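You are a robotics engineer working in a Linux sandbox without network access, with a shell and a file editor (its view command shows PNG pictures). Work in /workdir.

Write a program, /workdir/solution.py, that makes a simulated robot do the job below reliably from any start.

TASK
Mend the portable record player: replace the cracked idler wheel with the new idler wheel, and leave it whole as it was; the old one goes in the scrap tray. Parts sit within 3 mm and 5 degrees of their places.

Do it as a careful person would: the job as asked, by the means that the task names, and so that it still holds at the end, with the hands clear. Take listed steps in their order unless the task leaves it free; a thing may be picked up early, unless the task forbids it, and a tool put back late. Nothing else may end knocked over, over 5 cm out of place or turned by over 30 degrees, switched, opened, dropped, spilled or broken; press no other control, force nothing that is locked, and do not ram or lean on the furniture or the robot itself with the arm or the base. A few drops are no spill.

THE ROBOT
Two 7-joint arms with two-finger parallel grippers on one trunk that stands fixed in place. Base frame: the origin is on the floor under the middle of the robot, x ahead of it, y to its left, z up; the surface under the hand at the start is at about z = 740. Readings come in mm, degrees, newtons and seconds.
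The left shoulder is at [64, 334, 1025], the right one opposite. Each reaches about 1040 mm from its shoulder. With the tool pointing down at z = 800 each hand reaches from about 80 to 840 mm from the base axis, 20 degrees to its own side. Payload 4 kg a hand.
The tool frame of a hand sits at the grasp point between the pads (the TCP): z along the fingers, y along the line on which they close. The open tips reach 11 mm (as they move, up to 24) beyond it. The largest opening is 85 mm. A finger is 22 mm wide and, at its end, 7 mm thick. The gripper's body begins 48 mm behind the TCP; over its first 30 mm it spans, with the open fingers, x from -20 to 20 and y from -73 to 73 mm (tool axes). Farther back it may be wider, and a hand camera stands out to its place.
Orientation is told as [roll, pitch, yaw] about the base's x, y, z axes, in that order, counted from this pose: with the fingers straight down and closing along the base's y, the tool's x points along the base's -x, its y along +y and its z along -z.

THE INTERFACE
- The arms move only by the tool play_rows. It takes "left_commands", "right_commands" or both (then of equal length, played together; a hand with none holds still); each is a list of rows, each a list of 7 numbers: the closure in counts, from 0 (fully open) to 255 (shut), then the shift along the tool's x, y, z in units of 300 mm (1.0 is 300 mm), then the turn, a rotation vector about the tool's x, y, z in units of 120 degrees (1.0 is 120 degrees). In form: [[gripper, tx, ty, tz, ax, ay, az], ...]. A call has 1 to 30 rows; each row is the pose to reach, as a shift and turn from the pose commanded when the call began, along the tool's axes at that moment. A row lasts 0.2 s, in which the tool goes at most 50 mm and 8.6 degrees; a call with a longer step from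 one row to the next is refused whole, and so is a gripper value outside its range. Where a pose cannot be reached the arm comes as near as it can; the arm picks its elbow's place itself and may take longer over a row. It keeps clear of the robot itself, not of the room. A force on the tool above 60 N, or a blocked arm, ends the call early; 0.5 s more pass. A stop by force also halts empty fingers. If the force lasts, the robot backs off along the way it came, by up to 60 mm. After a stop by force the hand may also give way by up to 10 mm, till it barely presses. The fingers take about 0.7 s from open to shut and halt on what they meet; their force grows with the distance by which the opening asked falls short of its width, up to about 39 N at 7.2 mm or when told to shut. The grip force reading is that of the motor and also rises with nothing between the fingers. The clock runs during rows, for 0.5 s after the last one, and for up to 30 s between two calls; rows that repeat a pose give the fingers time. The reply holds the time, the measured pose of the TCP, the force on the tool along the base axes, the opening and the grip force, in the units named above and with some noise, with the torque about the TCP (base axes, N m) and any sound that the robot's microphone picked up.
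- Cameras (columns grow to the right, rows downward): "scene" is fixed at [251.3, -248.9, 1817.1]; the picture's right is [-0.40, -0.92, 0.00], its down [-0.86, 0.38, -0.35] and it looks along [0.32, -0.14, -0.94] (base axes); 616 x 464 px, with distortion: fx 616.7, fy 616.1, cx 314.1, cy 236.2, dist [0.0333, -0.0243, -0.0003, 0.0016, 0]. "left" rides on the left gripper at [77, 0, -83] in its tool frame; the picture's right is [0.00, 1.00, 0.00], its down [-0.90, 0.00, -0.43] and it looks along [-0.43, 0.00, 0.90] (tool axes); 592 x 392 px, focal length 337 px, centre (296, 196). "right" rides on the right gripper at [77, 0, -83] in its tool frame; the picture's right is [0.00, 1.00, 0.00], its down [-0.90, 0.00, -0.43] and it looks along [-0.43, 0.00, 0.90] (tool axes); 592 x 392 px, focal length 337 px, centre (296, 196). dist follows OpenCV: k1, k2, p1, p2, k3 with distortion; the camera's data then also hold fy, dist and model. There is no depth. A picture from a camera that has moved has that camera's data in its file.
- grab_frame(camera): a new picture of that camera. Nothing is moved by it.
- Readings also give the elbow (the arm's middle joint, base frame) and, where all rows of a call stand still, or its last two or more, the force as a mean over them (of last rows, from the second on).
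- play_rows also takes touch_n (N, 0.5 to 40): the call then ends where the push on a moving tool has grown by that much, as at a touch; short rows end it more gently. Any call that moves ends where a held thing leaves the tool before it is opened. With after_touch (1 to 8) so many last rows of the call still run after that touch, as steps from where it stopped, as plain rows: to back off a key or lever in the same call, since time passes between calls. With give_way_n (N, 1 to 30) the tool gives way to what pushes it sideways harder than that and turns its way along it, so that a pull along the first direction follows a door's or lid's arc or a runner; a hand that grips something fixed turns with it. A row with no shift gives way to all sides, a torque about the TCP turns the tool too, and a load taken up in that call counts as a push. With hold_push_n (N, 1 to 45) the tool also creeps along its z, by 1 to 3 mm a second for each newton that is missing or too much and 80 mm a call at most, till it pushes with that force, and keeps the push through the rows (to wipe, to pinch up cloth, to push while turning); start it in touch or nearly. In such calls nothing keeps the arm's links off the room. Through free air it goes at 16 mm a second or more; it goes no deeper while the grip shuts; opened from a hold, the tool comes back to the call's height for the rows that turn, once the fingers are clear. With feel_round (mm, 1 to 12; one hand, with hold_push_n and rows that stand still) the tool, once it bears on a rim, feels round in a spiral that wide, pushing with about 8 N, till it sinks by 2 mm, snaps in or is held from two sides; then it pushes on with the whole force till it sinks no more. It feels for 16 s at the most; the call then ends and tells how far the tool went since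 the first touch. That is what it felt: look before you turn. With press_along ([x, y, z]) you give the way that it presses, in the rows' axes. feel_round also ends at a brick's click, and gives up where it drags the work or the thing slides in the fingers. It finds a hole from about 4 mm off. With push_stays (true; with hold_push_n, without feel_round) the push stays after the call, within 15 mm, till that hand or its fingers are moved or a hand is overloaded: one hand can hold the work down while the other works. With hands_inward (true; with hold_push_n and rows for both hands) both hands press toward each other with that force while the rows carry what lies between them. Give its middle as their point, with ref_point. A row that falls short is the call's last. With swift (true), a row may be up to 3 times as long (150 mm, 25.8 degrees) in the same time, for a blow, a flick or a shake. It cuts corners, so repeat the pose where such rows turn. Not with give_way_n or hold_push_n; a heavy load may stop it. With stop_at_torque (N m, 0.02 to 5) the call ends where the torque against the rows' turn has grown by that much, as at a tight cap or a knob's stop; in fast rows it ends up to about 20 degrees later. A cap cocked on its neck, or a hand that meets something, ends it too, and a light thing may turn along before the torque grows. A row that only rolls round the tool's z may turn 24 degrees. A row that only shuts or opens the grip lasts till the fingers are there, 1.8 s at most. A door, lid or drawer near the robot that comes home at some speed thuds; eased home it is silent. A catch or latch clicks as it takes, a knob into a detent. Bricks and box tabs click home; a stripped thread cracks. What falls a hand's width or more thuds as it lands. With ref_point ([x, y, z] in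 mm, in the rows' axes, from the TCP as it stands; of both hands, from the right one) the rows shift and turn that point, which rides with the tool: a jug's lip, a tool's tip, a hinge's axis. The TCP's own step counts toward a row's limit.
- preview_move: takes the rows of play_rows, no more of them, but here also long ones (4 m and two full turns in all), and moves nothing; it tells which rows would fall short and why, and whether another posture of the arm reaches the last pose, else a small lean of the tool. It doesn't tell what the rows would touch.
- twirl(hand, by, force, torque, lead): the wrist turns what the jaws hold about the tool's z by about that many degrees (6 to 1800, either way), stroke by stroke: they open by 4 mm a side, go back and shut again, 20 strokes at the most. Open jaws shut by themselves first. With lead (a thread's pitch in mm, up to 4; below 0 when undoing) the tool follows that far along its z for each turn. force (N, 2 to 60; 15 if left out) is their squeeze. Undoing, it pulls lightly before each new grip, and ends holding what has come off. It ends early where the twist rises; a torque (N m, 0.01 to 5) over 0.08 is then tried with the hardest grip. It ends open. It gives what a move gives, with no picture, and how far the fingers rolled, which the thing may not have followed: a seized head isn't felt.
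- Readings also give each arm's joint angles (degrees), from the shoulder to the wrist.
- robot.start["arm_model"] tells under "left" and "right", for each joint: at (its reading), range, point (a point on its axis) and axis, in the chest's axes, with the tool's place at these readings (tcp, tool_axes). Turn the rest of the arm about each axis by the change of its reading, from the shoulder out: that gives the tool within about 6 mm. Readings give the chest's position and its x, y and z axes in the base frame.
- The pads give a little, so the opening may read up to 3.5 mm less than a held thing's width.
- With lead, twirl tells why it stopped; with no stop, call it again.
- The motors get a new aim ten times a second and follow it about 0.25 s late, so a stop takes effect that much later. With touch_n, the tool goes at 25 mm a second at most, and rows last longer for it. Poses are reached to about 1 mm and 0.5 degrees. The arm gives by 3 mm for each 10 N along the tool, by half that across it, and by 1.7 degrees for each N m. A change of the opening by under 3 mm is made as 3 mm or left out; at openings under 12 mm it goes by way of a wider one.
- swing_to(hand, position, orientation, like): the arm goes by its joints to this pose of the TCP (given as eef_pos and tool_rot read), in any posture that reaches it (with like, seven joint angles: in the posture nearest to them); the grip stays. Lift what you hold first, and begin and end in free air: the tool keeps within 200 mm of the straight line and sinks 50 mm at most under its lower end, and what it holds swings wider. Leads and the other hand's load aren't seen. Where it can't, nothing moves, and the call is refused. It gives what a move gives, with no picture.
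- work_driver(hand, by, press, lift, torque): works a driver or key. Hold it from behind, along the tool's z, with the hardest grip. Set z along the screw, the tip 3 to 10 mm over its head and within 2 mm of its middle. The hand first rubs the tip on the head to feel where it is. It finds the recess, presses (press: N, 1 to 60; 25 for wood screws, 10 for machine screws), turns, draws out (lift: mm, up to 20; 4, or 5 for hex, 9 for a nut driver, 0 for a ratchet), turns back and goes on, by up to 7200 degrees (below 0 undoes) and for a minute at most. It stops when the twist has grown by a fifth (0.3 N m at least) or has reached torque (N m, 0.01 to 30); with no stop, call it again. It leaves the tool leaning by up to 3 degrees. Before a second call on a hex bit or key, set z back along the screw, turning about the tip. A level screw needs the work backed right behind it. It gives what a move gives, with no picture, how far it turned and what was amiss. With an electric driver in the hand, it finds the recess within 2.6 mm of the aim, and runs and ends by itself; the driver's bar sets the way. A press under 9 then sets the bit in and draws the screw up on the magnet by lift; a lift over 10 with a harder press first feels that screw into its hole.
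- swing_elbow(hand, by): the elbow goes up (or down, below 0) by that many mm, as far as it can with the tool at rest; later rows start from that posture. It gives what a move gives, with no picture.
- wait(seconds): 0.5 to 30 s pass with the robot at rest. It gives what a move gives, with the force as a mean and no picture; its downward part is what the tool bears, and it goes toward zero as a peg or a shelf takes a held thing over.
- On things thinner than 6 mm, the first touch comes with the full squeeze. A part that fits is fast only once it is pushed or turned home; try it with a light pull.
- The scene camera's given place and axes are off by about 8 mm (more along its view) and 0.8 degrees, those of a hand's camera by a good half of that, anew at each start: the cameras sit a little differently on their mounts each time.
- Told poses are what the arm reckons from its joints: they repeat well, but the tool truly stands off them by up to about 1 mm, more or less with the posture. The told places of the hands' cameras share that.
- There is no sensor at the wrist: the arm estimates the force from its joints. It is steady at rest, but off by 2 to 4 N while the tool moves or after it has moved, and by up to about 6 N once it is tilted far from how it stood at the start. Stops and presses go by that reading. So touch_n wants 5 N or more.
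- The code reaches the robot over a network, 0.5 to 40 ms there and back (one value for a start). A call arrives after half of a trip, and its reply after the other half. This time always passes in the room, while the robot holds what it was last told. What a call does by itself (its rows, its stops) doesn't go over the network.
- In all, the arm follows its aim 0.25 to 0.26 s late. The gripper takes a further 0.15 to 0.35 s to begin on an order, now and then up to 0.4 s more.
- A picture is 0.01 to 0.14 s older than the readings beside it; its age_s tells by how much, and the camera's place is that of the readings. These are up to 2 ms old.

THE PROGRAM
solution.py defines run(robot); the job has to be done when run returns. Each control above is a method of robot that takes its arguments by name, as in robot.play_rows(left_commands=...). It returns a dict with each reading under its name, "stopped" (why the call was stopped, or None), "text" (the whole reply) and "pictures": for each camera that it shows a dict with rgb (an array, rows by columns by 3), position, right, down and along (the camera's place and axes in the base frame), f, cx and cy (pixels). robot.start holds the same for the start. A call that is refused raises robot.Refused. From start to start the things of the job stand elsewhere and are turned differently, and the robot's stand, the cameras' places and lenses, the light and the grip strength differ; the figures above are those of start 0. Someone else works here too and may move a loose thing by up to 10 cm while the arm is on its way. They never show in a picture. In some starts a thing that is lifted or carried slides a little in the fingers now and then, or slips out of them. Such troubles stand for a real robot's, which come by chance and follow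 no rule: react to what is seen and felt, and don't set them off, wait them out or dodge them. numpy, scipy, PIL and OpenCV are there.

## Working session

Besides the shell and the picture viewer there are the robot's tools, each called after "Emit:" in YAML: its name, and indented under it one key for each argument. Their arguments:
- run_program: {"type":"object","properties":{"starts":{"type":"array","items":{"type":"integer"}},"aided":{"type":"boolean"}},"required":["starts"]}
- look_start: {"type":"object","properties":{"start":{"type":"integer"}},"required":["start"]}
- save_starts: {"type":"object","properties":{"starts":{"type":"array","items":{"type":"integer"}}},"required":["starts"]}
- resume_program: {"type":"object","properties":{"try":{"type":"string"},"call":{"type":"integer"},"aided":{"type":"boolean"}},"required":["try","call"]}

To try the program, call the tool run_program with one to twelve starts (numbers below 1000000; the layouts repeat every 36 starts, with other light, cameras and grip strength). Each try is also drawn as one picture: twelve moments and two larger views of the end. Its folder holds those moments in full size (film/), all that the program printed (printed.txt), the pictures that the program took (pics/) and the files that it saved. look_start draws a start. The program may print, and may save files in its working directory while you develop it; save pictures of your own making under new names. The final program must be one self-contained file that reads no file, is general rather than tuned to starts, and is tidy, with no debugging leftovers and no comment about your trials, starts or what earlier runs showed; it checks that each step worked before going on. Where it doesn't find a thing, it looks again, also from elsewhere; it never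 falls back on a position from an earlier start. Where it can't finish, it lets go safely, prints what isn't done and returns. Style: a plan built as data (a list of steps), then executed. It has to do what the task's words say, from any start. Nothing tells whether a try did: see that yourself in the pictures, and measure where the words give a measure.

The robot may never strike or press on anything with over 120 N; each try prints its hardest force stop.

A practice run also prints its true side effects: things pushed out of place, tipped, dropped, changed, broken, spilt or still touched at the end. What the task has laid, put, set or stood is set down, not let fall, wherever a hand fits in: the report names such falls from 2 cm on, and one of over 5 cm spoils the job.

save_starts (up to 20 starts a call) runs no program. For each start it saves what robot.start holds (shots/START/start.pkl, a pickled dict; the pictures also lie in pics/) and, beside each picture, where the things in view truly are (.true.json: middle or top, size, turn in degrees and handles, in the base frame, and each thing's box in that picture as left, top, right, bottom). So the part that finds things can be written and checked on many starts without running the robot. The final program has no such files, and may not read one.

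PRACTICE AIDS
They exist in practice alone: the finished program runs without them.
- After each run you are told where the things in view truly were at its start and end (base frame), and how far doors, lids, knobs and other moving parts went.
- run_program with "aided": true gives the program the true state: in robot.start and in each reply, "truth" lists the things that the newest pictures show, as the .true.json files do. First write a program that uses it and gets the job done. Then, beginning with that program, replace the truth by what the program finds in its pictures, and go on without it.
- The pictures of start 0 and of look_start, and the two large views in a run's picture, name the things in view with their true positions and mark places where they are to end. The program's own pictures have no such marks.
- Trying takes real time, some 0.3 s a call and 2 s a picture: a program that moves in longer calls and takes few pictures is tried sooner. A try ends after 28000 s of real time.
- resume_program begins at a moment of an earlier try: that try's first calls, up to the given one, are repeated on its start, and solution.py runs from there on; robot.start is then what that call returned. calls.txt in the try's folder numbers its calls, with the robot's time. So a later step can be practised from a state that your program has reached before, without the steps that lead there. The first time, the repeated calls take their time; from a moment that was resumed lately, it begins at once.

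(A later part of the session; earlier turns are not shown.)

```bash
cd /workdir && cat src/c_*.py src/d_*.py
```

```text
# ---------------------------------------------------------------- vision

def camera_pose(picture):
    axes = np.stack([picture[k] for k in ("right", "down", "along")], 1)
    return Pose(np.array(picture["position"], float), Rotation.from_matrix(axes).as_matrix())


class View:
    """A picture of the hand camera, with the hand's pose when it was taken."""

    def __init__(self, picture, tool, camera, opening, mount):
        self.tool, self.told, self.opening = tool, tool.carry(camera), opening
        self.focal = np.array([picture["f"], picture.get("fy", picture["f"])], float)
        self.centre = np.array([picture["cx"], picture["cy"]], float) - 0.5
        rgb = np.asarray(picture["rgb"], np.float32)
        if picture.get("dist") is not None:
            matrix = np.diag([*self.focal, 1.0])
            matrix[:2, 2] = self.centre
            rgb = cv2.undistort(rgb, matrix, np.array(picture["dist"], float))
        self.rgb = cv2.GaussianBlur(rgb, (0, 0), 0.7)
        r, g, b = np.moveaxis(self.rgb, 2, 0)
        self.channels = np.stack([(r + g + b) / 3, (r + g) / 2 - b, r - g])
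        self.slope_cache = {}
        self.set_mount(mount)
        self.clear = np.ones(rgb.shape[:2], np.uint8)
        self.hide_fingers()

    def set_mount(self, mount):
        """Put the camera where it truly sits: a shift and a turn from its told pose."""
        self.camera = self.told.carry(Pose(np.array(mount[:3]), turn(mount[3:6])))

    def hide(self, points):
        hull = cv2.convexHull(np.int32(np.clip(self.project(points), -3000, 3000)))
        cv2.fillConvexPoly(self.clear, hull, 0)

    def hide_fingers(self):
        pad, tip = self.opening / 2, tip_reach(self.opening)
        for side in (1, -1):
            finger = np.vstack([box_points((-12, 12), (pad - 1.5, pad + 9), (tip + 2,)),
                                box_points((-15, 17), (pad - 1.5, pad + 23), (tip - 22, tip - 60))])
            knuckle = box_points((-20, 21), (pad - 4, pad + 45), (tip - 44, tip - 70))
            for points in (finger, knuckle):
                self.hide(self.tool.outward(points * [1, side, 1]))

    def project(self, points):
        seen = self.camera.inward(points)
        return self.centre + self.focal * seen[..., :2] / np.maximum(seen[..., 2:], 1.0)

    def shows(self, pixels, margin=3):
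        height, width = self.clear.shape
        u, v = np.moveaxis(np.rint(pixels).astype(int), -1, 0)
        inside = (u >= margin) & (v >= margin) & (u < width - margin) & (v < height - margin)
        return inside & (self.clear[np.clip(v, 0, height - 1), np.clip(u, 0, width - 1)] > 0)

    def colours(self, points):
        """The colours of those of the points that show."""
        pixels = self.project(points)
        u, v = np.rint(pixels[self.shows(pixels)]).astype(int).T
        return self.rgb[v, u]

    def outline(self, edges, pose):
        """The outline's points, their pixels, their outward normals there, channels and signs."""
        eye = pose.inward(self.camera.place)
        rows = np.vstack([piece(eye) for piece in edges])
        points = rows[:, :3]
        pixels, ahead, beyond = (self.project(pose.outward(points + step))
                                 for step in (0, 0.1 * rows[:, 3:6], 0.1 * rows[:, 6:9]))
        normals = unit((ahead - pixels)[:, ::-1] * [1, -1])
        normals *= np.where(((beyond - pixels) * normals).sum(1) < 0, -1, 1)[:, None]
        return points, pixels, normals, rows[:, 9].astype(int), rows[:, 10]

    def slopes(self, grain):
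        """Gradients of the channels that depend little on the light, none longer than one."""
        if grain not in self.slope_cache:
            r, g, b = np.moveaxis(np.log(cv2.GaussianBlur(self.rgb, (0, 0), 0.75 * grain) + 14), 2, 0)
            fields = []
            for image, faint in (((r + g + b) / 3, 0.05), ((r + g) / 2 - b, 0.03), (r - g, 0.02)):
                slope = np.stack(np.gradient(image)[::-1], -1) * grain
                fields.append(slope / np.sqrt((slope ** 2).sum(-1, keepdims=True) + faint ** 2))
            self.slope_cache[grain] = np.stack(fields)
        return self.slope_cache[grain]

    def match(self, edges, pose, reach):
        """Look for the edge across each visible point of the outline, up to reach pixels away."""
        everything = self.outline(edges, pose)
        visible = self.shows(everything[1])
        points, pixels, normals, channel, sign = (a[visible] for a in everything)
        steps = np.arange(-reach - 1.0, reach + 1.01, 0.5)
        probes = pixels[:, None] + steps[:, None] * normals[:, None]
        where = [np.broadcast_to(channel[:, None], probes.shape[:2]), probes[..., 1], probes[..., 0]]
        values = map_coordinates(self.channels, where, order=1, mode="nearest")
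        rise = values[:, 3:] - values[:, :-3]
        rise = np.where(sign[:, None] == 0, abs(rise), rise * sign[:, None])
        offsets = steps[:-3] + 0.75
        peaks = (rise[:, 1:-1] >= rise[:, :-2]) & (rise[:, 1:-1] > rise[:, 2:])
        merit = np.where(peaks, rise[:, 1:-1], 0) / (1 + (offsets[1:-1] / reach) ** 2)
        rows, best = np.arange(len(points)), merit.argmax(1) + 1
        before, top, after = (rise[rows, best + k] for k in (-1, 0, 1))
        shift = offsets[best] + 0.25 * (before - after) / np.minimum(before - 2 * top + after, -1e-6)
        where = [np.zeros(len(points)), pixels[:, 1], pixels[:, 0]]
        brightness = map_coordinates(self.channels, where, order=1, mode="nearest")
        found = (merit.max(1) > 0) & (top > 2.5 + 0.03 * brightness)
        spots = pixels + shift[:, None] * normals
        return Match(self, points[found], spots[found], normals[found], len(points), len(visible))


@dataclass
class Match:
    """Points of an outline, paired with the edge spots found for them in a view."""
    view: View
    points: np.ndarray
    spots: np.ndarray
    normals: np.ndarray
    visible: int
    total: int

    def misses(self, pose):
        return ((self.view.project(pose.outward(self.points)) - self.spots) * self.normals).sum(1)


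def solve(misses, start, spread, tolerance):
    """Robust least squares; spread tells how far each unknown may stray from zero (0: held)."""
    values, free = np.array(start, float), np.flatnonzero(spread)
    stiffness = np.diag(1 / np.asarray(spread, float)[free] ** 2)
    for _ in range(4):
        now = misses(values)
        slopes = np.stack([(misses(values + 0.01 * np.eye(len(values))[k]) - now) / 0.01 for k in free], 1)
        weighted = slopes.T / (1 + (now / tolerance) ** 2) ** 2
        values[free] -= np.linalg.solve(weighted @ slopes + stiffness, weighted @ now + stiffness @ values[free])
    return values


SLIDE = (30, 30, 0, 0, 0, 0)           # freedoms of a fit: shifts, then turns
SLIDE_AND_TURN = (30, 30, 0, 0, 0, 10)
SETTLE = (30, 30, 0.4, 0, 0, 0)
SHIFT = (30, 30, 30, 0, 0, 0)
SHIFT_AND_TIP = (30, 30, 30, 10, 10, 0)
FREE = (30, 30, 30, 10, 10, 10)
ON_THE_PADS = (10, 0.3, 10, 0, 2, 0)
STILL = (0.01, 0.01, 0, 0, 0, 0)


def count_hits(matches, pose):
    """How many points of the outline lie on edges, and how many show.  One view of three may be blocked."""
    counts = [((abs(m.misses(pose)) < 1.2).sum(), m.visible) for m in matches if m.visible]
    counts.sort(key=lambda count: count[0] / count[1])
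    return np.sum([(0, 0)] + counts[len(counts) // 3:], 0)


def fit(views, edges, guess, freedoms=SLIDE, reach=6, axes=np.eye(3)):
    """The pose near the guess at which the outline lies best on the edges of the views."""
    change = np.zeros(6)
    for span in (reach, max(reach / 2, 3), 3, 2):
        matches = [view.match(edges, guess.nudged(change, axes), span) for view in views]
        change = solve(lambda c: np.concatenate([m.misses(guess.nudged(c, axes)) for m in matches]),
                       change, freedoms, span / 2)
    pose = guess.nudged(change, axes)
    hits, visible = count_hits(matches, pose)
    pose.score = hits / max(visible, 0.5 * matches[0].total)
    return pose


def evidence(views, edges, pose):
    """Hits less misses: unlike the score, that gives credit for marks which show in this pose alone."""
    matches = [view.match(edges, pose, 2) for view in views]
    return sum(2 * (abs(m.misses(pose)) < 1.0).sum() - m.visible for m in matches)


def by_score(poses):
    return sorted(poses, key=lambda pose: -pose.score)


def scan(view, edges, middle, radius, lies=(Pose(),), grain=1.5, keep=4):
    """The most promising poses of an outline that lies in one of these ways in a level square round middle."""
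    slopes, best = view.slopes(grain), []
    height, width = view.clear.shape
    count = int(np.ceil(radius / 60))
    half = radius / count
    middles = (2 * np.arange(count) + 1 - count) * half
    for tile in middle + box_points(middles, middles, (0,)):
        pixel = view.project(tile)
        scale = np.linalg.norm(tile - view.camera.place) / view.focal[0]
        if (abs(pixel - view.centre) > view.centre + 1.5 * half / scale + 60).any():
            continue
        steps = np.linspace(-half, half, int(2 * half / (0.9 * grain * scale)) + 2)
        shifts = np.stack([*np.meshgrid(steps, steps), np.zeros((len(steps),) * 2)], -1).reshape(-1, 3)
        for lie in lies:
            pose = Pose(tile).carry(lie)
            points, _, normals, channel, sign = view.outline(edges, pose)
            pixels = view.project(pose.outward(points) + shifts[:, None])
            visible = view.shows(pixels)
            u, v = np.moveaxis(np.clip(np.rint(pixels).astype(int), 0, [width - 1, height - 1]), -1, 0)
            agreement = (slopes[channel, v, u] * normals).sum(-1) * sign * visible
            scores = agreement.sum(1) / np.maximum(visible.sum(1), 0.7 * len(points))
            best.append(Pose(pose.place + shifts[scores.argmax()], pose.axes, scores.max()))
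    chosen = []
    for pose in by_score(best):
        if len(chosen) < keep and all(gap(pose.place, other.place) > 10 for other in chosen):
            chosen.append(pose)
    return chosen


def detect(views, edges, middle, radius, lies=(Pose(),), grain=1.5, freedoms=SLIDE):
    """Poses of an outline near middle, with the one that fits all the views best first."""
    guesses = [guess for view in views for guess in scan(view, edges, middle, radius, lies, grain)]
    return by_score(fit(views, edges, guess, freedoms, 2 + 2 * grain) for guess in guesses)


def make_out(views, view, edges, middle, radius, lies, grain):
    """Poses of an outline that lies anyhow near middle: begun in one view, finished in all."""
    guesses = [guess for lie in lies for guess in scan(view, edges, middle, radius, [lie], grain, 1)]
    guesses = guesses[:2] + by_score(guesses[2:])[:3]
    return [fit(views, edges, start, FREE, 10) for guess in guesses for start in (guess, fit([view], edges, guess, FREE))]


def yaws(low, high, step):
    return [Pose(axes=turn(angle * UP)) for angle in np.arange(low, high, step)]


def tipped(*tilts):
    """Axes of a round thing that is tipped by these angles, to all sides."""
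    return [turn(tilt * heading(side)) for tilt in tilts for side in range(0, 360, 30 if tilt % 180 else 360)]


def calibrate(views, platter):
    """The camera's mount and the platter's pose, from views of the platter from several sides."""
    values = np.zeros(9)

    def misses(v):
        for view in views:
            view.set_mount(v[:6])
        return np.concatenate([m.misses(Pose(platter.place + v[6:])) for m in matches])

    own_poses = []
    for view in views:
        view.set_mount(values[:6])
        found = [pose for rise in (-16, -8, 0, 8, 16)
                 for pose in detect([view], MAT_EDGES, platter.place + rise * UP, 26, grain=3, freedoms=SHIFT_AND_TIP)]
        own_poses.append(by_score(found + [Pose(platter.place)])[0])
    matches = [view.match(MAT_EDGES, pose, 2) for view, pose in zip(views, own_poses) if pose.score > 0.5]
    if len(matches) < len(views) - 1:
        raise Trouble("the platter shows too badly to check the camera on it")
    for tolerance in (30, 5, 1.5, 1.0):
        values = solve(misses, values, (6, 6, 6, 0.4, 0.4, 0.4, 30, 30, 0), tolerance)
    if np.median(abs(misses(values))) > 0.8:
        raise Trouble("the views of the platter disagree")
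    return values[:6], Pose(platter.place + values[6:])


# ---------------------------------------------------------------- the hand

DOWN = np.diag([-1.0, 1.0, -1.0])
UPPER_ARM, FOREARM, ARM_REACH = 420.0, 314.0, 712.0
LEANS = -45.0, 70.0                    # how far the hand can lean over the table: camera down, camera up
LIGHT_TOUCH = 6.0


def attitude(yaw, lean=0.0):
    """The tool's axes: fingers down, turned by yaw, leaning about the line on which they close."""
    return turn(yaw * UP) @ DOWN @ turn([0, lean, 0])


def wrist_yaw(axes):
    """The tool's yaw, counted the way round that the wrist can turn."""
    return (azimuth(axes[:, 1]) - 90 + 35) % 360 - 35


def angle_between(a, b):
    return float(np.degrees(Rotation.from_matrix(a.T @ b).magnitude()))


def level_lean(hold):
    """The lean of the hand at which a thing that it holds like this would be upright."""
    return (np.degrees(np.arctan2(hold.axes[0, 2], -hold.axes[2, 2])) + 165) % 360 - 165


def blend(start, end, share):
    """A pose on the way from start to end."""
    low, high = wrist_yaw(start.axes), wrist_yaw(end.axes)
    first, last = turn(-low * UP) @ start.axes, turn(-high * UP) @ end.axes
    rest = Rotation.from_matrix(first.T @ last).as_rotvec(degrees=True)
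    return Pose(start.place + share * (end.place - start.place),
                turn((low + share * (high - low)) * UP) @ first @ turn(share * rest))


def between(start, end, step):
    """Poses that lead from start to end in steps that a row allows."""
    angle = 10 * angle_between(start.axes, blend(start, end, 0.1).axes)
    count = int(np.ceil(max(np.linalg.norm(end.place - start.place) / step, angle / 7.2, 1)))
    return [blend(start, end, (k + 1) / count) for k in range(count)]


def finger_points(opening):
    pad, tip = opening / 2, tip_reach(opening)
    side = np.vstack([box_points((-11, 0, 11), (pad, pad + 7), (tip,)),
                      box_points((-13, 0, 13), (pad, pad + 10, pad + 20), (tip - 24,))])
    return np.vstack([side, side * [1, -1, 1]])


def hand_points(opening):
    """Points all over the fingers, the knuckles, the camera and the wrist, in the tool's frame."""
    return np.vstack([finger_points(opening), box_points((-20, 0, 20), np.linspace(-73, 73, 7), (-48,)),
                      box_points((50, 76, 102), (-22, 0, 22), (-82,)), box_points((60, 82), (-45, 0, 45), (-145,)),
                      drum_points(40, np.arange(-105, -340, -45))[::3]])


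class Hand:
    """One arm, its gripper and its camera."""

    def __init__(self, robot, side):
        self.robot, self.side, self.reply = robot, side, robot.start
        self.closure, self.sounds, self.mount = 0.0, [], np.zeros(6)
        model = robot.start["arm_model"][side]
        self.shoulder = np.add(robot.start["chest position"], model["point"][1])
        self.camera = self.tool.relate(camera_pose(robot.start["pictures"][side]))
        self.wrist = np.linalg.norm(np.subtract(model["point"][5], model["tcp"]))

    @property
    def tool(self):
        turned = Rotation.from_euler("xyz", self.reply[self.side + "_tool_rot"], degrees=True)
        return Pose(np.array(self.reply[self.side + "_eef_pos"], float), turned.as_matrix() @ DOWN)

    @property
    def opening(self):
        return self.reply[self.side + "_gripper_width"]

    @property
    def push(self):
        return self.reply[self.side + "_contact_force"][2]

    @property
    def is_twisted(self):
        """Whether the shoulder is near a place where it locks or comes to its end."""
        swivel, lift = self.reply[self.side + "_joint angles"][:2]
        return lift < 8 or abs(swivel) > 120

    def heard(self, sound):
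        return any(sound in line for line in self.sounds)

    def bearing(self, place):
        return azimuth(place - self.shoulder)

    def yaws_at(self, place):
        """The yaws that the wrist allows there."""
        return np.arange(max(0, self.bearing(place) + 15), min(305, self.bearing(place) + 330), 10)

    def can_reach(self, tool):
        """Whether the arm is long enough for this pose, and the wrist can turn and bend so far."""
        arm, yaws = tool.outward([0, 0, -self.wrist]) - self.shoulder, self.yaws_at(tool.place)
        span, lean = np.linalg.norm(arm), level_lean(tool.relate(Pose()))
        if not (290 < span < ARM_REACH + 1 and yaws[0] - 5 < wrist_yaw(tool.axes) < yaws[-1] + 5
                and LEANS[0] - 2 < lean < LEANS[1] + 2):
            return False
        ahead = (span ** 2 + UPPER_ARM ** 2 - FOREARM ** 2) / (2 * span)
        elbow = ahead * unit(arm) + np.sqrt(UPPER_ARM ** 2 - ahead ** 2) * unit(UP - arm * arm[2] / span ** 2)
        return unit(arm - elbow) @ tool.axes[:, 2] > np.cos(np.radians(110))

    def is_at(self, pose, tolerance):
        return max(np.linalg.norm(self.tool.place - pose.place), angle_between(self.tool.axes, pose.axes)) < tolerance

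    def within_reach(self, tool):
        """This pose, drawn level toward the shoulder as far as the arm's length asks."""
        arm = tool.outward([0, 0, -self.wrist]) - self.shoulder
        excess = np.hypot(*arm[:2]) - np.sqrt(max(ARM_REACH ** 2 - arm[2] ** 2, 0))
        return Pose(tool.place - max(excess, 0) * unit(at_height(arm, 0)), tool.axes)

    def play(self, poses, **guards):
        """One call through these poses; tells why it was stopped, if it was."""
        steps = [self.tool.relate(pose) for pose in poses]
        rows = [[self.closure, *(step.place / 300), *(Rotation.from_matrix(step.axes).as_rotvec(degrees=True) / 120)]
                for step in steps]
        self.reply = self.robot.play_rows(**{self.side + "_commands": np.array(rows).tolist()}, **guards)
        self.sounds += [line for line in self.reply["text"].splitlines() if line.startswith("heard")]
        return self.reply["stopped"]

    def move(self, *stations, step=40.0, **guards):
        """Go through the stations.  With a guard, tells whether that stopped the hand."""
        poses = [self.tool]
        for station in stations:
            poses += between(poses[-1], station, step)
        poses = poses[1:] + ([] if guards else poses[-1:] * 2)
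        while poses:
            rows = [pose for pose in poses[:30] if abs(wrist_yaw(pose.axes) - wrist_yaw(self.tool.axes)) < 165]
            stopped = self.play(rows, **guards)
            if stopped:
                if guards:
                    return True
                raise Trouble(f"the arm was stopped: {stopped}")
            if not self.is_at(rows[-1], 6):
                # The arm gives under a load, so a move that begins under one ends short.
                if self.play(between(self.tool, rows[-1], step)[:30], **guards) or not self.is_at(rows[-1], 6):
                    raise Trouble("the arm falls short")
            poses = poses[len(rows):]
        return False

    def shift(self, by, **options):
        return self.move(Pose(self.tool.place + by, self.tool.axes), **options)

    def swing(self, place, yaw):
        """Go by the joints to this place, into an easy posture with the elbow up."""
        like = [self.bearing(place) + 20, 25, 30, 75, -10, 90, yaw - self.bearing(place) - 170]
        self.reply = self.robot.swing_to(hand=self.side, position=[float(x) for x in place],
                                         orientation=[0, 0, float(yaw)], like=[float(x) for x in like])

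    def set_opening(self, width, wait=True):
        """Without wait, the fingers go there during the next move."""
        self.closure = float(np.clip((85 - width) * 3, 0, 255))
        if wait:
            self.play([self.tool] * 2)

    def look(self):
        picture = self.robot.grab_frame(camera=self.side)["pictures"][self.side]
        return View(picture, self.tool, self.camera, self.opening, self.mount)
```

```bash
cd /workdir && cat src/e_*.py && sed -n 1,300p src/f_job.py
```

```text
# ---------------------------------------------------------------- the table

class Ground:
    """A grid over the table: which cells are bare, which are strange, and on which of those things may stand."""
    CELL = 4.0
    TALLEST = 270.0                    # what is allowed for a strange thing

    def __init__(self, level, views, known):
        """Bare table is the smooth patch of each picture that reaches round the known things."""
        self.level = level
        axes = np.arange(100, 1200, self.CELL), np.arange(-1200, 500, self.CELL), [level]
        self.cells = np.stack(np.meshgrid(*axes, indexing="ij"), -1)[:, :, 0]
        self.bare = np.zeros(self.cells.shape[:2], bool)
        away = self.distance_to(self.relief(known) > 0)
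        seeds = (away > 20) & (away < 80)
        sightings = [self.patches(view, known) for view in views]
        for seen in sightings + sightings[::-1]:
            votes = np.bincount(seen[(seeds | self.bare) & (seen > 0)], minlength=1)
            if votes.max() > 150:
                self.bare |= seen == votes.argmax()
        self.bare = binary_closing(self.bare, iterations=2)
        self.strange = binary_opening(~self.bare & (away > 45), iterations=3)
        self.built_on = self.strange & (np.cumsum(self.bare | (away == 0), 0) * self.CELL > 100)

    def patches(self, view, known):
        """For each cell the number of the smooth patch that it lies in; 0 where it doesn't show."""
        for corners in known:
            view.hide(corners)
        steep = np.linalg.norm(view.slopes(1.5), axis=-1).max(0) > 0.5
        numbers = label(~binary_dilation(steep) & (view.clear > 0))[0]
        pixels = view.project(self.cells)
        u, v = np.moveaxis(np.clip(np.rint(pixels).astype(int), 0, np.array(numbers.shape[::-1]) - 1), -1, 0)
        return np.where(view.shows(pixels), numbers[v, u], 0)

    def index(self, points):
        cells = np.rint((points[..., :2] - self.cells[0, 0, :2]) / self.CELL)
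        return np.clip(cells, 0, np.array(self.bare.shape) - 1).astype(np.int32)

    def under(self, grid, points):
        return grid[tuple(np.moveaxis(self.index(points), -1, 0))]

    def relief(self, solids):
        """The height over the table of these convex solids, each given by its corners."""
        heights = np.zeros(self.bare.shape, np.float32)
        for corners in sorted(solids, key=lambda c: c[:, 2].max()):
            hull = cv2.convexHull(self.index(corners)[:, ::-1].copy())
            cv2.fillConvexPoly(heights, hull, float(corners[:, 2].max() - self.level))
        return heights

    def widened(self, heights, margin):
        disc = cv2.getStructuringElement(cv2.MORPH_ELLIPSE, (2 * round(margin / self.CELL) + 1,) * 2)
        return cv2.dilate(np.float32(heights), disc)

    def depths(self, heights, points):
        """How deep each point lies under these heights."""
        return self.level + self.under(heights, points) - points[..., 2]

    def distance_to(self, cells):
        return distance_transform_edt(~cells) * self.CELL

    def roomy_spots(self, radius, solids, near, usable):
        """Spots with bare table all round a disc of this radius, each with its cost, the best first."""
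        room = self.distance_to(~self.bare | (self.relief(solids) > 0)) - radius
        costs = 0.08 * np.linalg.norm(self.cells - near, axis=-1) - np.minimum(room, 75)
        costs[(room < 8) | ~usable(self.cells)] = np.inf
        spots = []
        while len(spots) < 12 and np.isfinite(costs.min()):
            spot = self.cells[np.unravel_index(costs.argmin(), costs.shape)]
            spots.append((spot, costs.min()))
            costs[np.linalg.norm(self.cells - spot, axis=-1) < 60] = np.inf
        if not spots:
            raise Trouble("there is no room on the table")
        return spots

    def crowding(self, tools, points, solids):
        """For each pose of the hand a cost for how deep its points come into things, or how near to them."""
        heights, points = self.relief(solids), np.array([tool.outward(points) for tool in tools])
        layers = ((1.0, heights, 3), (0.1, heights, 14), (0.005, heights, 40),
                  (0.3, self.built_on * self.TALLEST / 2, 4), (0.03, self.built_on * self.TALLEST, 14))
        return sum(weight * np.clip(self.depths(self.widened(tops, margin), points), 0, 30).sum(1)
                   for weight, tops, margin in layers)

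    def skyline(self, solids, spared=()):
        """The heights that a moving hand keeps above.  Strange things don't count within the spared solids."""
        built_on = self.built_on & (self.widened(self.relief(spared), 20) == 0)
        return self.widened(np.maximum(self.relief(solids), built_on * self.TALLEST), 18)

    def lowest_way(self, ways, points, solids, headroom):
        """Of these ways with the same ends, the one that keeps lowest and best off the table's edge, with its heights."""
        start, goal = ways[0][0], ways[0][-1]
        skyline = self.skyline(solids, [start.outward(points), goal.outward(points)]) + headroom
        peril = np.maximum(110 - self.distance_to(self.strange), 0)
        choices = []
        for way in ways:
            places = np.array([pose.place for pose in way])
            floors = places[:, 2] + self.depths(skyline, np.array([pose.outward(points) for pose in way])).max(1)
            floors = np.r_[start.place[2], maximum_filter1d(floors, 3), goal.place[2]]
            heights = np.minimum(np.maximum.accumulate(floors), np.maximum.accumulate(floors[::-1])[::-1])[1:-1]
            cost = (heights - self.level + 2 * self.under(peril, places)).sum()
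            choices.append((cost, [pose.raised(z - pose.place[2]) for pose, z in zip(way, heights)]))
        return min(choices, key=lambda choice: choice[0])[1] + [goal]


# ---------------------------------------------------------------- the parts

@dataclass(eq=False)
class Part:
    name: str
    outlines: tuple                    # the first is for close views; the others help to find it
    shades: tuple                      # for a wheel, the range of its tyre's brightness against its brass
    drums: tuple                       # radius and height of the discs that make it up
    tilts: tuple                       # how it may come to lie when it falls
    width: float                       # where the fingers take it
    waist: float                       # height of that place over its foot
    depth: float                       # how far the fingertips reach past it
    peg: str                           # what it sits on in the player
    seat: float                        # height of its foot there, over the table
    entry: float                       # how far above that it meets the peg
    pose: Pose = None
    hold: Pose = None                  # its pose in the hand
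    lost: bool = True

    def __post_init__(self):
        self.edges, self.radius = self.outlines[0], self.drums[0][0]
        self.grain = 3 if self.radius > 50 else 1.3
        self.points = np.vstack([drum_points(share * radius, (0, height))
                                 for radius, height in self.drums for share in (1, 0.66, 0.33)])
        self.lies = [self.lying(axes) for axes in tipped(*self.tilts)]

    def solids(self, pose):
        return [pose.outward(drum_points(radius, (0, height))) for radius, height in self.drums]

    def middle(self, pose):
        return pose.outward(self.waist * UP)

    def base(self, pose):
        """The point under its middle that is level with its lowest."""
        return at_height(self.middle(pose), pose.outward(self.points)[:, 2].min())

    def lying(self, axes, base=np.zeros(3)):
        return Pose(base - self.base(Pose(axes=axes)), axes)

    def looks_right(self, view, pose):
        """Tell the wheels apart where their top shows well: the worn tyre is grey, the new one black."""
        if not self.shades or unit(pose.inward(view.camera.place))[2] < 0.65:
            return True
        tyre, brass = (view.colours(pose.outward(drum_points(radius, (9,))))[:, 1] for radius in (19.8, 13))
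        return min(len(tyre), len(brass)) < 6 or self.shades[0] < np.median(tyre) / (np.median(brass) + 1) < self.shades[1]

    def grasp(self, yaw, lean):
        """The hand's pose for taking it as it lies.  The lean counts from its axis unless it has fallen over."""
        fallen = self.pose.tilt > 60
        slant = np.eye(3) if fallen else turn(self.pose.tilt * self.pose.hinge)
        side, axes = 1 if lean > 0 else -1, attitude(yaw, lean)
        corner = side * 11 * (1 - abs(lean) / 45) * heading(yaw) - (6.5 if fallen else self.depth) * UP
        tool = Pose(corner - axes @ [-11 * side, 0, tip_reach(self.width)], axes)
        return Pose(self.middle(self.pose), slant).carry(tool)


def make_parts():
    wheel = dict(drums=((22, 9), (8, 13)), tilts=(0, 164, 25, 50, 80), width=43.5, waist=4.5, depth=2.7,
                 peg="pin", seat=79.5, entry=13.0)
    parts = (
        Part("cap", (CAP_EDGES,), (), drums=((11, 17),), tilts=(0, 180, 90, 30), width=21.3, waist=8.5, depth=5.5,
             peg="spindle", seat=113.0, entry=11.0),
        Part("platter", (PLATTER_EDGES,), (), drums=((86, 22), (19, 34)), tilts=(0, 15, 30, 45), width=37.0,
             waist=28.5, depth=4.2, peg="spindle", seat=78.0, entry=28.5),
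        Part("old wheel", (wheel_edges(YELLOW),), (0.55, np.inf), **wheel),
        Part("new wheel", (wheel_edges(LIGHT), wheel_edges(YELLOW)), (0, 0.65), **wheel))
    return {part.name: part for part in parts}


# ---------------------------------------------------------------- the job

PLAYER, TABLE, TRAY, ELSEWHERE = "player", "table", "tray", "elsewhere"
TABLE_HEIGHT = 740.0                   # roughly; the hand feels for it
CLEAR, OVERVIEW, SWEEP = 195.0, 300.0, 380.0           # heights of the hand over the table
SWEEPS = (                             # x, y and yaw of the hand for pictures of the whole table
    ((480, -700, 0), (510, -430, 15), (540, -200, 35), (480, -80, 200), (520, -450, 175)),
    ((520, -620, 90), (600, -330, 90), (540, -60, 270), (600, -330, 270), (480, -700, 200)))
SURE = 0.6                             # share of an outline that has to be seen


class Job:
    """What is known of the things on the table, and the skills that the plan calls on."""

    def __init__(self, robot):
        self.hand, self.idle_hand = Hand(robot, "right"), Hand(robot, "left")
        self.parts = make_parts()
        self.pegs = {"spindle": np.zeros(3), "pin": np.array([*PIN, 0.0])}
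        self.level = TABLE_HEIGHT
        self.player = self.tray = self.ground = self.held = self.cap_top = None
        self.first_views, self.tried = [], []

    # ---- where things are

    def others(self, part):
        return [other for other in self.parts.values() if other not in (part, self.held) and not other.lost]

    def seat_of(self, part):
        return Pose(self.player.outward(at_height(self.pegs[part.peg], part.seat)))

    def site_of(self, part):
        if part.lost or part is self.held:
            return ELSEWHERE
        base = part.base(part.pose)
        if (abs(self.tray.inward(base)) < [*TRAY_HALF, 12]).all():
            return TRAY
        if part.pose.tilt < 3 and np.linalg.norm(base - self.seat_of(part).place) < 3:
            return PLAYER
        apart = all(gap(base, other.pose.place) > part.radius + other.radius for other in self.others(part))
        return TABLE if part.pose.tilt < 3 and abs(base[2] - self.level) < 3 and apart else ELSEWHERE

    def solids(self, without=None):
        """Everything known that the hand may run into, as the corners of convex solids."""
        solids = [self.player.outward(corners) for corners in PLAYER_SOLIDS]
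        solids += [self.tray.outward(corners) for corners in TRAY_SOLIDS]
        return solids + [corners for part in self.others(without) for corners in part.solids(part.pose)]

    def shelves(self, part):
        """Middle and half width of each surface above the table on which the part may come to lie."""
        shelves = [(self.player.outward([*BODY_MIDDLE, DECK]), 170), (self.seat_of(part).place, 4),
                   (self.tray.place + TRAY_FLOOR * UP, 60)]
        platter = self.parts["platter"]
        return shelves + [(platter.pose.outward(MAT * UP), 85)] * (platter in self.others(part))

    def work_yaw(self):
        """The hand's yaw at which the fingers pass between the spindle and the pulley."""
        return (self.player.yaw + 170 - 20) % 180 + 20

    def work_area(self, height=0.0):
        """Middle and half width of a square that holds all that the hand can reach on the table."""
        return np.array([620.0, self.hand.shoulder[1] - 40, self.level + height]), 540

    # ---- moving and looking

    def travel(self, goal):
        """Go to the goal round or over what stands in the way.  A part is carried low."""
        here, points = self.hand.tool, hand_points(85)
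        step, headroom = (20, 16) if self.held else (36, 55)
        if self.held:
            points = np.vstack([hand_points(self.held.width), self.held.hold.outward(self.held.points)])
        ways = []
        for bend in (0, 0.15, -0.15, 0.3, -0.3, 0.5, -0.5):
            place = (here.place + goal.place) / 2 + bend * np.cross(UP, goal.place - here.place)
            for share in (0.5, 0, 1):
                via = Pose(place, blend(here, goal, share).axes)
                ways.append([here, *map(self.hand.within_reach, between(here, via, step) + between(via, goal, step))])
        faults = [sum(not self.hand.can_reach(pose) for pose in way) for way in ways]
        ways = [way for way, count in zip(ways, faults) if count == min(faults)]
        way = self.ground.lowest_way(ways, points, self.solids(), headroom)
        self.hand.move(*map(self.hand.within_reach, way), step=step + 4)

    def come_down_on(self, goal):
        """Go across at the present height, then straight down."""
        above = goal.raised(max(self.hand.tool.place[2] - goal.place[2], 0))
        self.hand.move(self.hand.within_reach(above), goal)

    def lift(self, by, step):
        self.hand.move(self.hand.within_reach(self.hand.tool.raised(by)), step=step)

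    def rise_to(self, height, step=40):
        """Go up, and stand the hand upright on the way."""
        tool = self.hand.tool
        top = at_height(tool.place, max(self.level + height, tool.place[2]))
        self.hand.move(self.hand.within_reach(Pose(top, attitude(wrist_yaw(tool.axes)))), step=step)

    def untwist(self):
        if self.hand.is_twisted:
            self.rise_to(SWEEP)
            self.hand.swing(at_height(self.hand.shoulder + 500 * heading(-25), self.level + SWEEP),
                            np.clip(wrist_yaw(self.hand.tool.axes), 10, 290))

    def look(self):
        view = self.hand.look()
        if self.held:
            self.check_hold(view)
            for corners in self.held.solids(view.tool.carry(self.held.hold)):
                view.hide(corners)
        return view

    def look_from_above(self, stations, height):
        self.rise_to(height)
        views = []
        for x, y, yaw in stations:
            self.hand.move(self.hand.within_reach(Pose(np.array([x, y, self.level + height]), attitude(yaw))))
            views.append(self.look())
        return views

    def sweep(self, stations):
        self.untwist()
        return self.look_from_above(stations, SWEEP)

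    def three_sides(self, place):
        return self.hand.yaws_at(place)[0] + np.array([10, 110, 210])

    def overview(self, place):
        """Pictures of the surroundings of a place, taken from above everything."""
        return self.look_from_above([(*(place + 45 * heading(yaw))[:2], yaw) for yaw in self.three_sides(place)], OVERVIEW)

    def close_ups(self, place, height):
        """Slanting pictures of a place, from this height over it or from as low as things allow."""
        views, skyline = [], self.ground.skyline(self.solids()) + 30
        for yaw in self.three_sides(place)[::-1]:
            tool = self.hand.within_reach(Pose(place + height * UP - 40 * heading(yaw), attitude(yaw)))
            self.travel(tool.raised(max(self.ground.depths(skyline, tool.outward(hand_points(85))).max(), 0)))
            views.append(self.look())
        return views

    # ---- finding the player, the tray and the new wheel

    def stow_idle_hand(self):
        hand = self.idle_hand
        aside = Pose(hand.shoulder + [340, 90, 125], hand.tool.axes)
        hand.move(Pose(at_height(hand.tool.place, aside.place[2]), aside.axes), aside)
        self.hand.reply = hand.reply

    def find_platter(self):
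        middle, radius = self.work_area(self.parts["platter"].seat)
        self.first_views = []
        for stations in SWEEPS:
            self.first_views += self.sweep(stations)
            found = [pose for view in self.first_views[-len(stations):]
                     for pose in detect([view], MAT_EDGES, middle, radius, grain=3, freedoms=SHIFT)
                     if pose.score > 0.75 and abs(pose.place[2] - middle[2]) < 35]
            if found:
                return Pose(at_height(by_score(found)[0].place, middle[2]))
        raise Trouble("the player is nowhere to be seen")

    def gauge_player(self):
        """Look at the platter from all sides and feel its cap: that fixes the camera, the heights and the player."""
        self.hand.set_opening(85, wait=False)
        platter, views, seat = self.find_platter(), [], self.parts["platter"].seat
        for yaw, offset in ((0, (0, 0, 162)), (0, (0, 0, 90)), (45, (40, 40, 115)), (90, (0, 0, 162)),
                            (90, (0, 0, 90)), (135, (-40, 40, 115)), (180, (0, 0, 122))):
            goal = Pose(platter.place + offset, attitude(self.hand.yaws_at(platter.place)[0] + yaw))
            (self.hand.move if views else self.come_down_on)(goal)
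            views.append(self.hand.look())
        self.hand.mount, platter = calibrate(views, platter)
        self.player = self.player_in(views, platter.place, 6, yaws(-180, 180, 2))
        if self.player.score < 0.3:
            raise Trouble("the player's outline doesn't show")
        self.cap_top = self.feel_top(platter.place + (CAP_TOP - seat) * UP, 20)
        self.level = self.cap_top - CAP_TOP
        self.hand.mount, platter = calibrate(views, Pose(at_height(platter.place, self.level + seat)))
        axes = self.player_in(views, platter.place, 6, [Pose(axes=self.player.axes)]).axes
        self.player = Pose(at_height(platter.place, self.level), axes)
        for name in ("cap", "platter", "old wheel"):
            self.parts[name].pose, self.parts[name].lost = self.seat_of(self.parts[name]), False

    def player_in(self, views, near, radius, lies):
        guesses = scan(views[0], PLAYER_EDGES, at_height(near, self.level), radius, lies, 2.5)
        return by_score([Pose()] + [fit(views, PLAYER_EDGES, guess, SLIDE_AND_TURN, 8) for guess in guesses])[0]

    def follow_player(self, views):
        """If these views show that the player has been moved, move it and all that sits on it."""
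        if fit(views, PLAYER_EDGES, self.player, STILL, 3).score < 0.4:
            seen = self.player_in(views, self.player.place, 120, yaws(self.player.yaw - 21, self.player.yaw + 22, 3))
            if seen.score > SURE:
                seated = [part for part in self.parts.values() if self.site_of(part) == PLAYER]
                self.player = seen
                for part in seated:
                    part.pose = self.seat_of(part)

    def tray_in(self, views, middle, radius):
        """The best fit of the tray's outline that has an orange rim."""
        for pose in detect(views, TRAY_EDGES, middle, radius, yaws(0, 180, 15), 4, SLIDE_AND_TURN):
            red, green, blue = np.vstack([view.colours(pose.outward(TRAY_BRIM)) for view in views]).T
            orange = (red - blue > 0.45 * red) & (0.5 * (red - blue) < red - green) & (red - green < 0.85 * (red - blue))
            if pose.score > SURE and orange.sum() > 0.9 * len(orange):
                return pose
        return None

    def survey_table(self):
        """Find the tray, the new wheel and the bare table, from more sides if need be."""
        wheel, views = self.parts["new wheel"], list(self.first_views)
        for view in views:
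            view.set_mount(self.hand.mount)
        for stations in SWEEPS[::-1] + (None,):
            self.tray = self.tray_in(views, *self.work_area())
            wheels = by_score(pose for edges in wheel.outlines
                              for pose in detect(views, edges, *self.work_area(), grain=wheel.grain))
            if self.tray and wheels[0].score > SURE:
                wheel.pose, wheel.lost = wheels[0], False
                self.ground = Ground(self.level, views, self.solids())
                return
            if stations:
                views += self.sweep(stations)
        raise Trouble("the tray or the new wheel is nowhere to be seen")

    # ---- keeping track of the parts

    def follow(self, part):
        """Look at the part from close by; it has to be about where it was thought to be."""
        views, before = [self.look()], part.pose
        found = detect(views, part.edges, before.place, 15, [Pose(axes=before.axes)], 3)
        best = by_score([fit(views, part.edges, before)] + found)[0]
        settled = fit(views, part.edges, best, SETTLE)
        if settled.score > best.score + 0.2:
            best = settled
        if best.score < SURE or not part.looks_right(views[0], best):
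            part.lost = True
            raise Trouble(f"the {part.name} isn't where it was")
```

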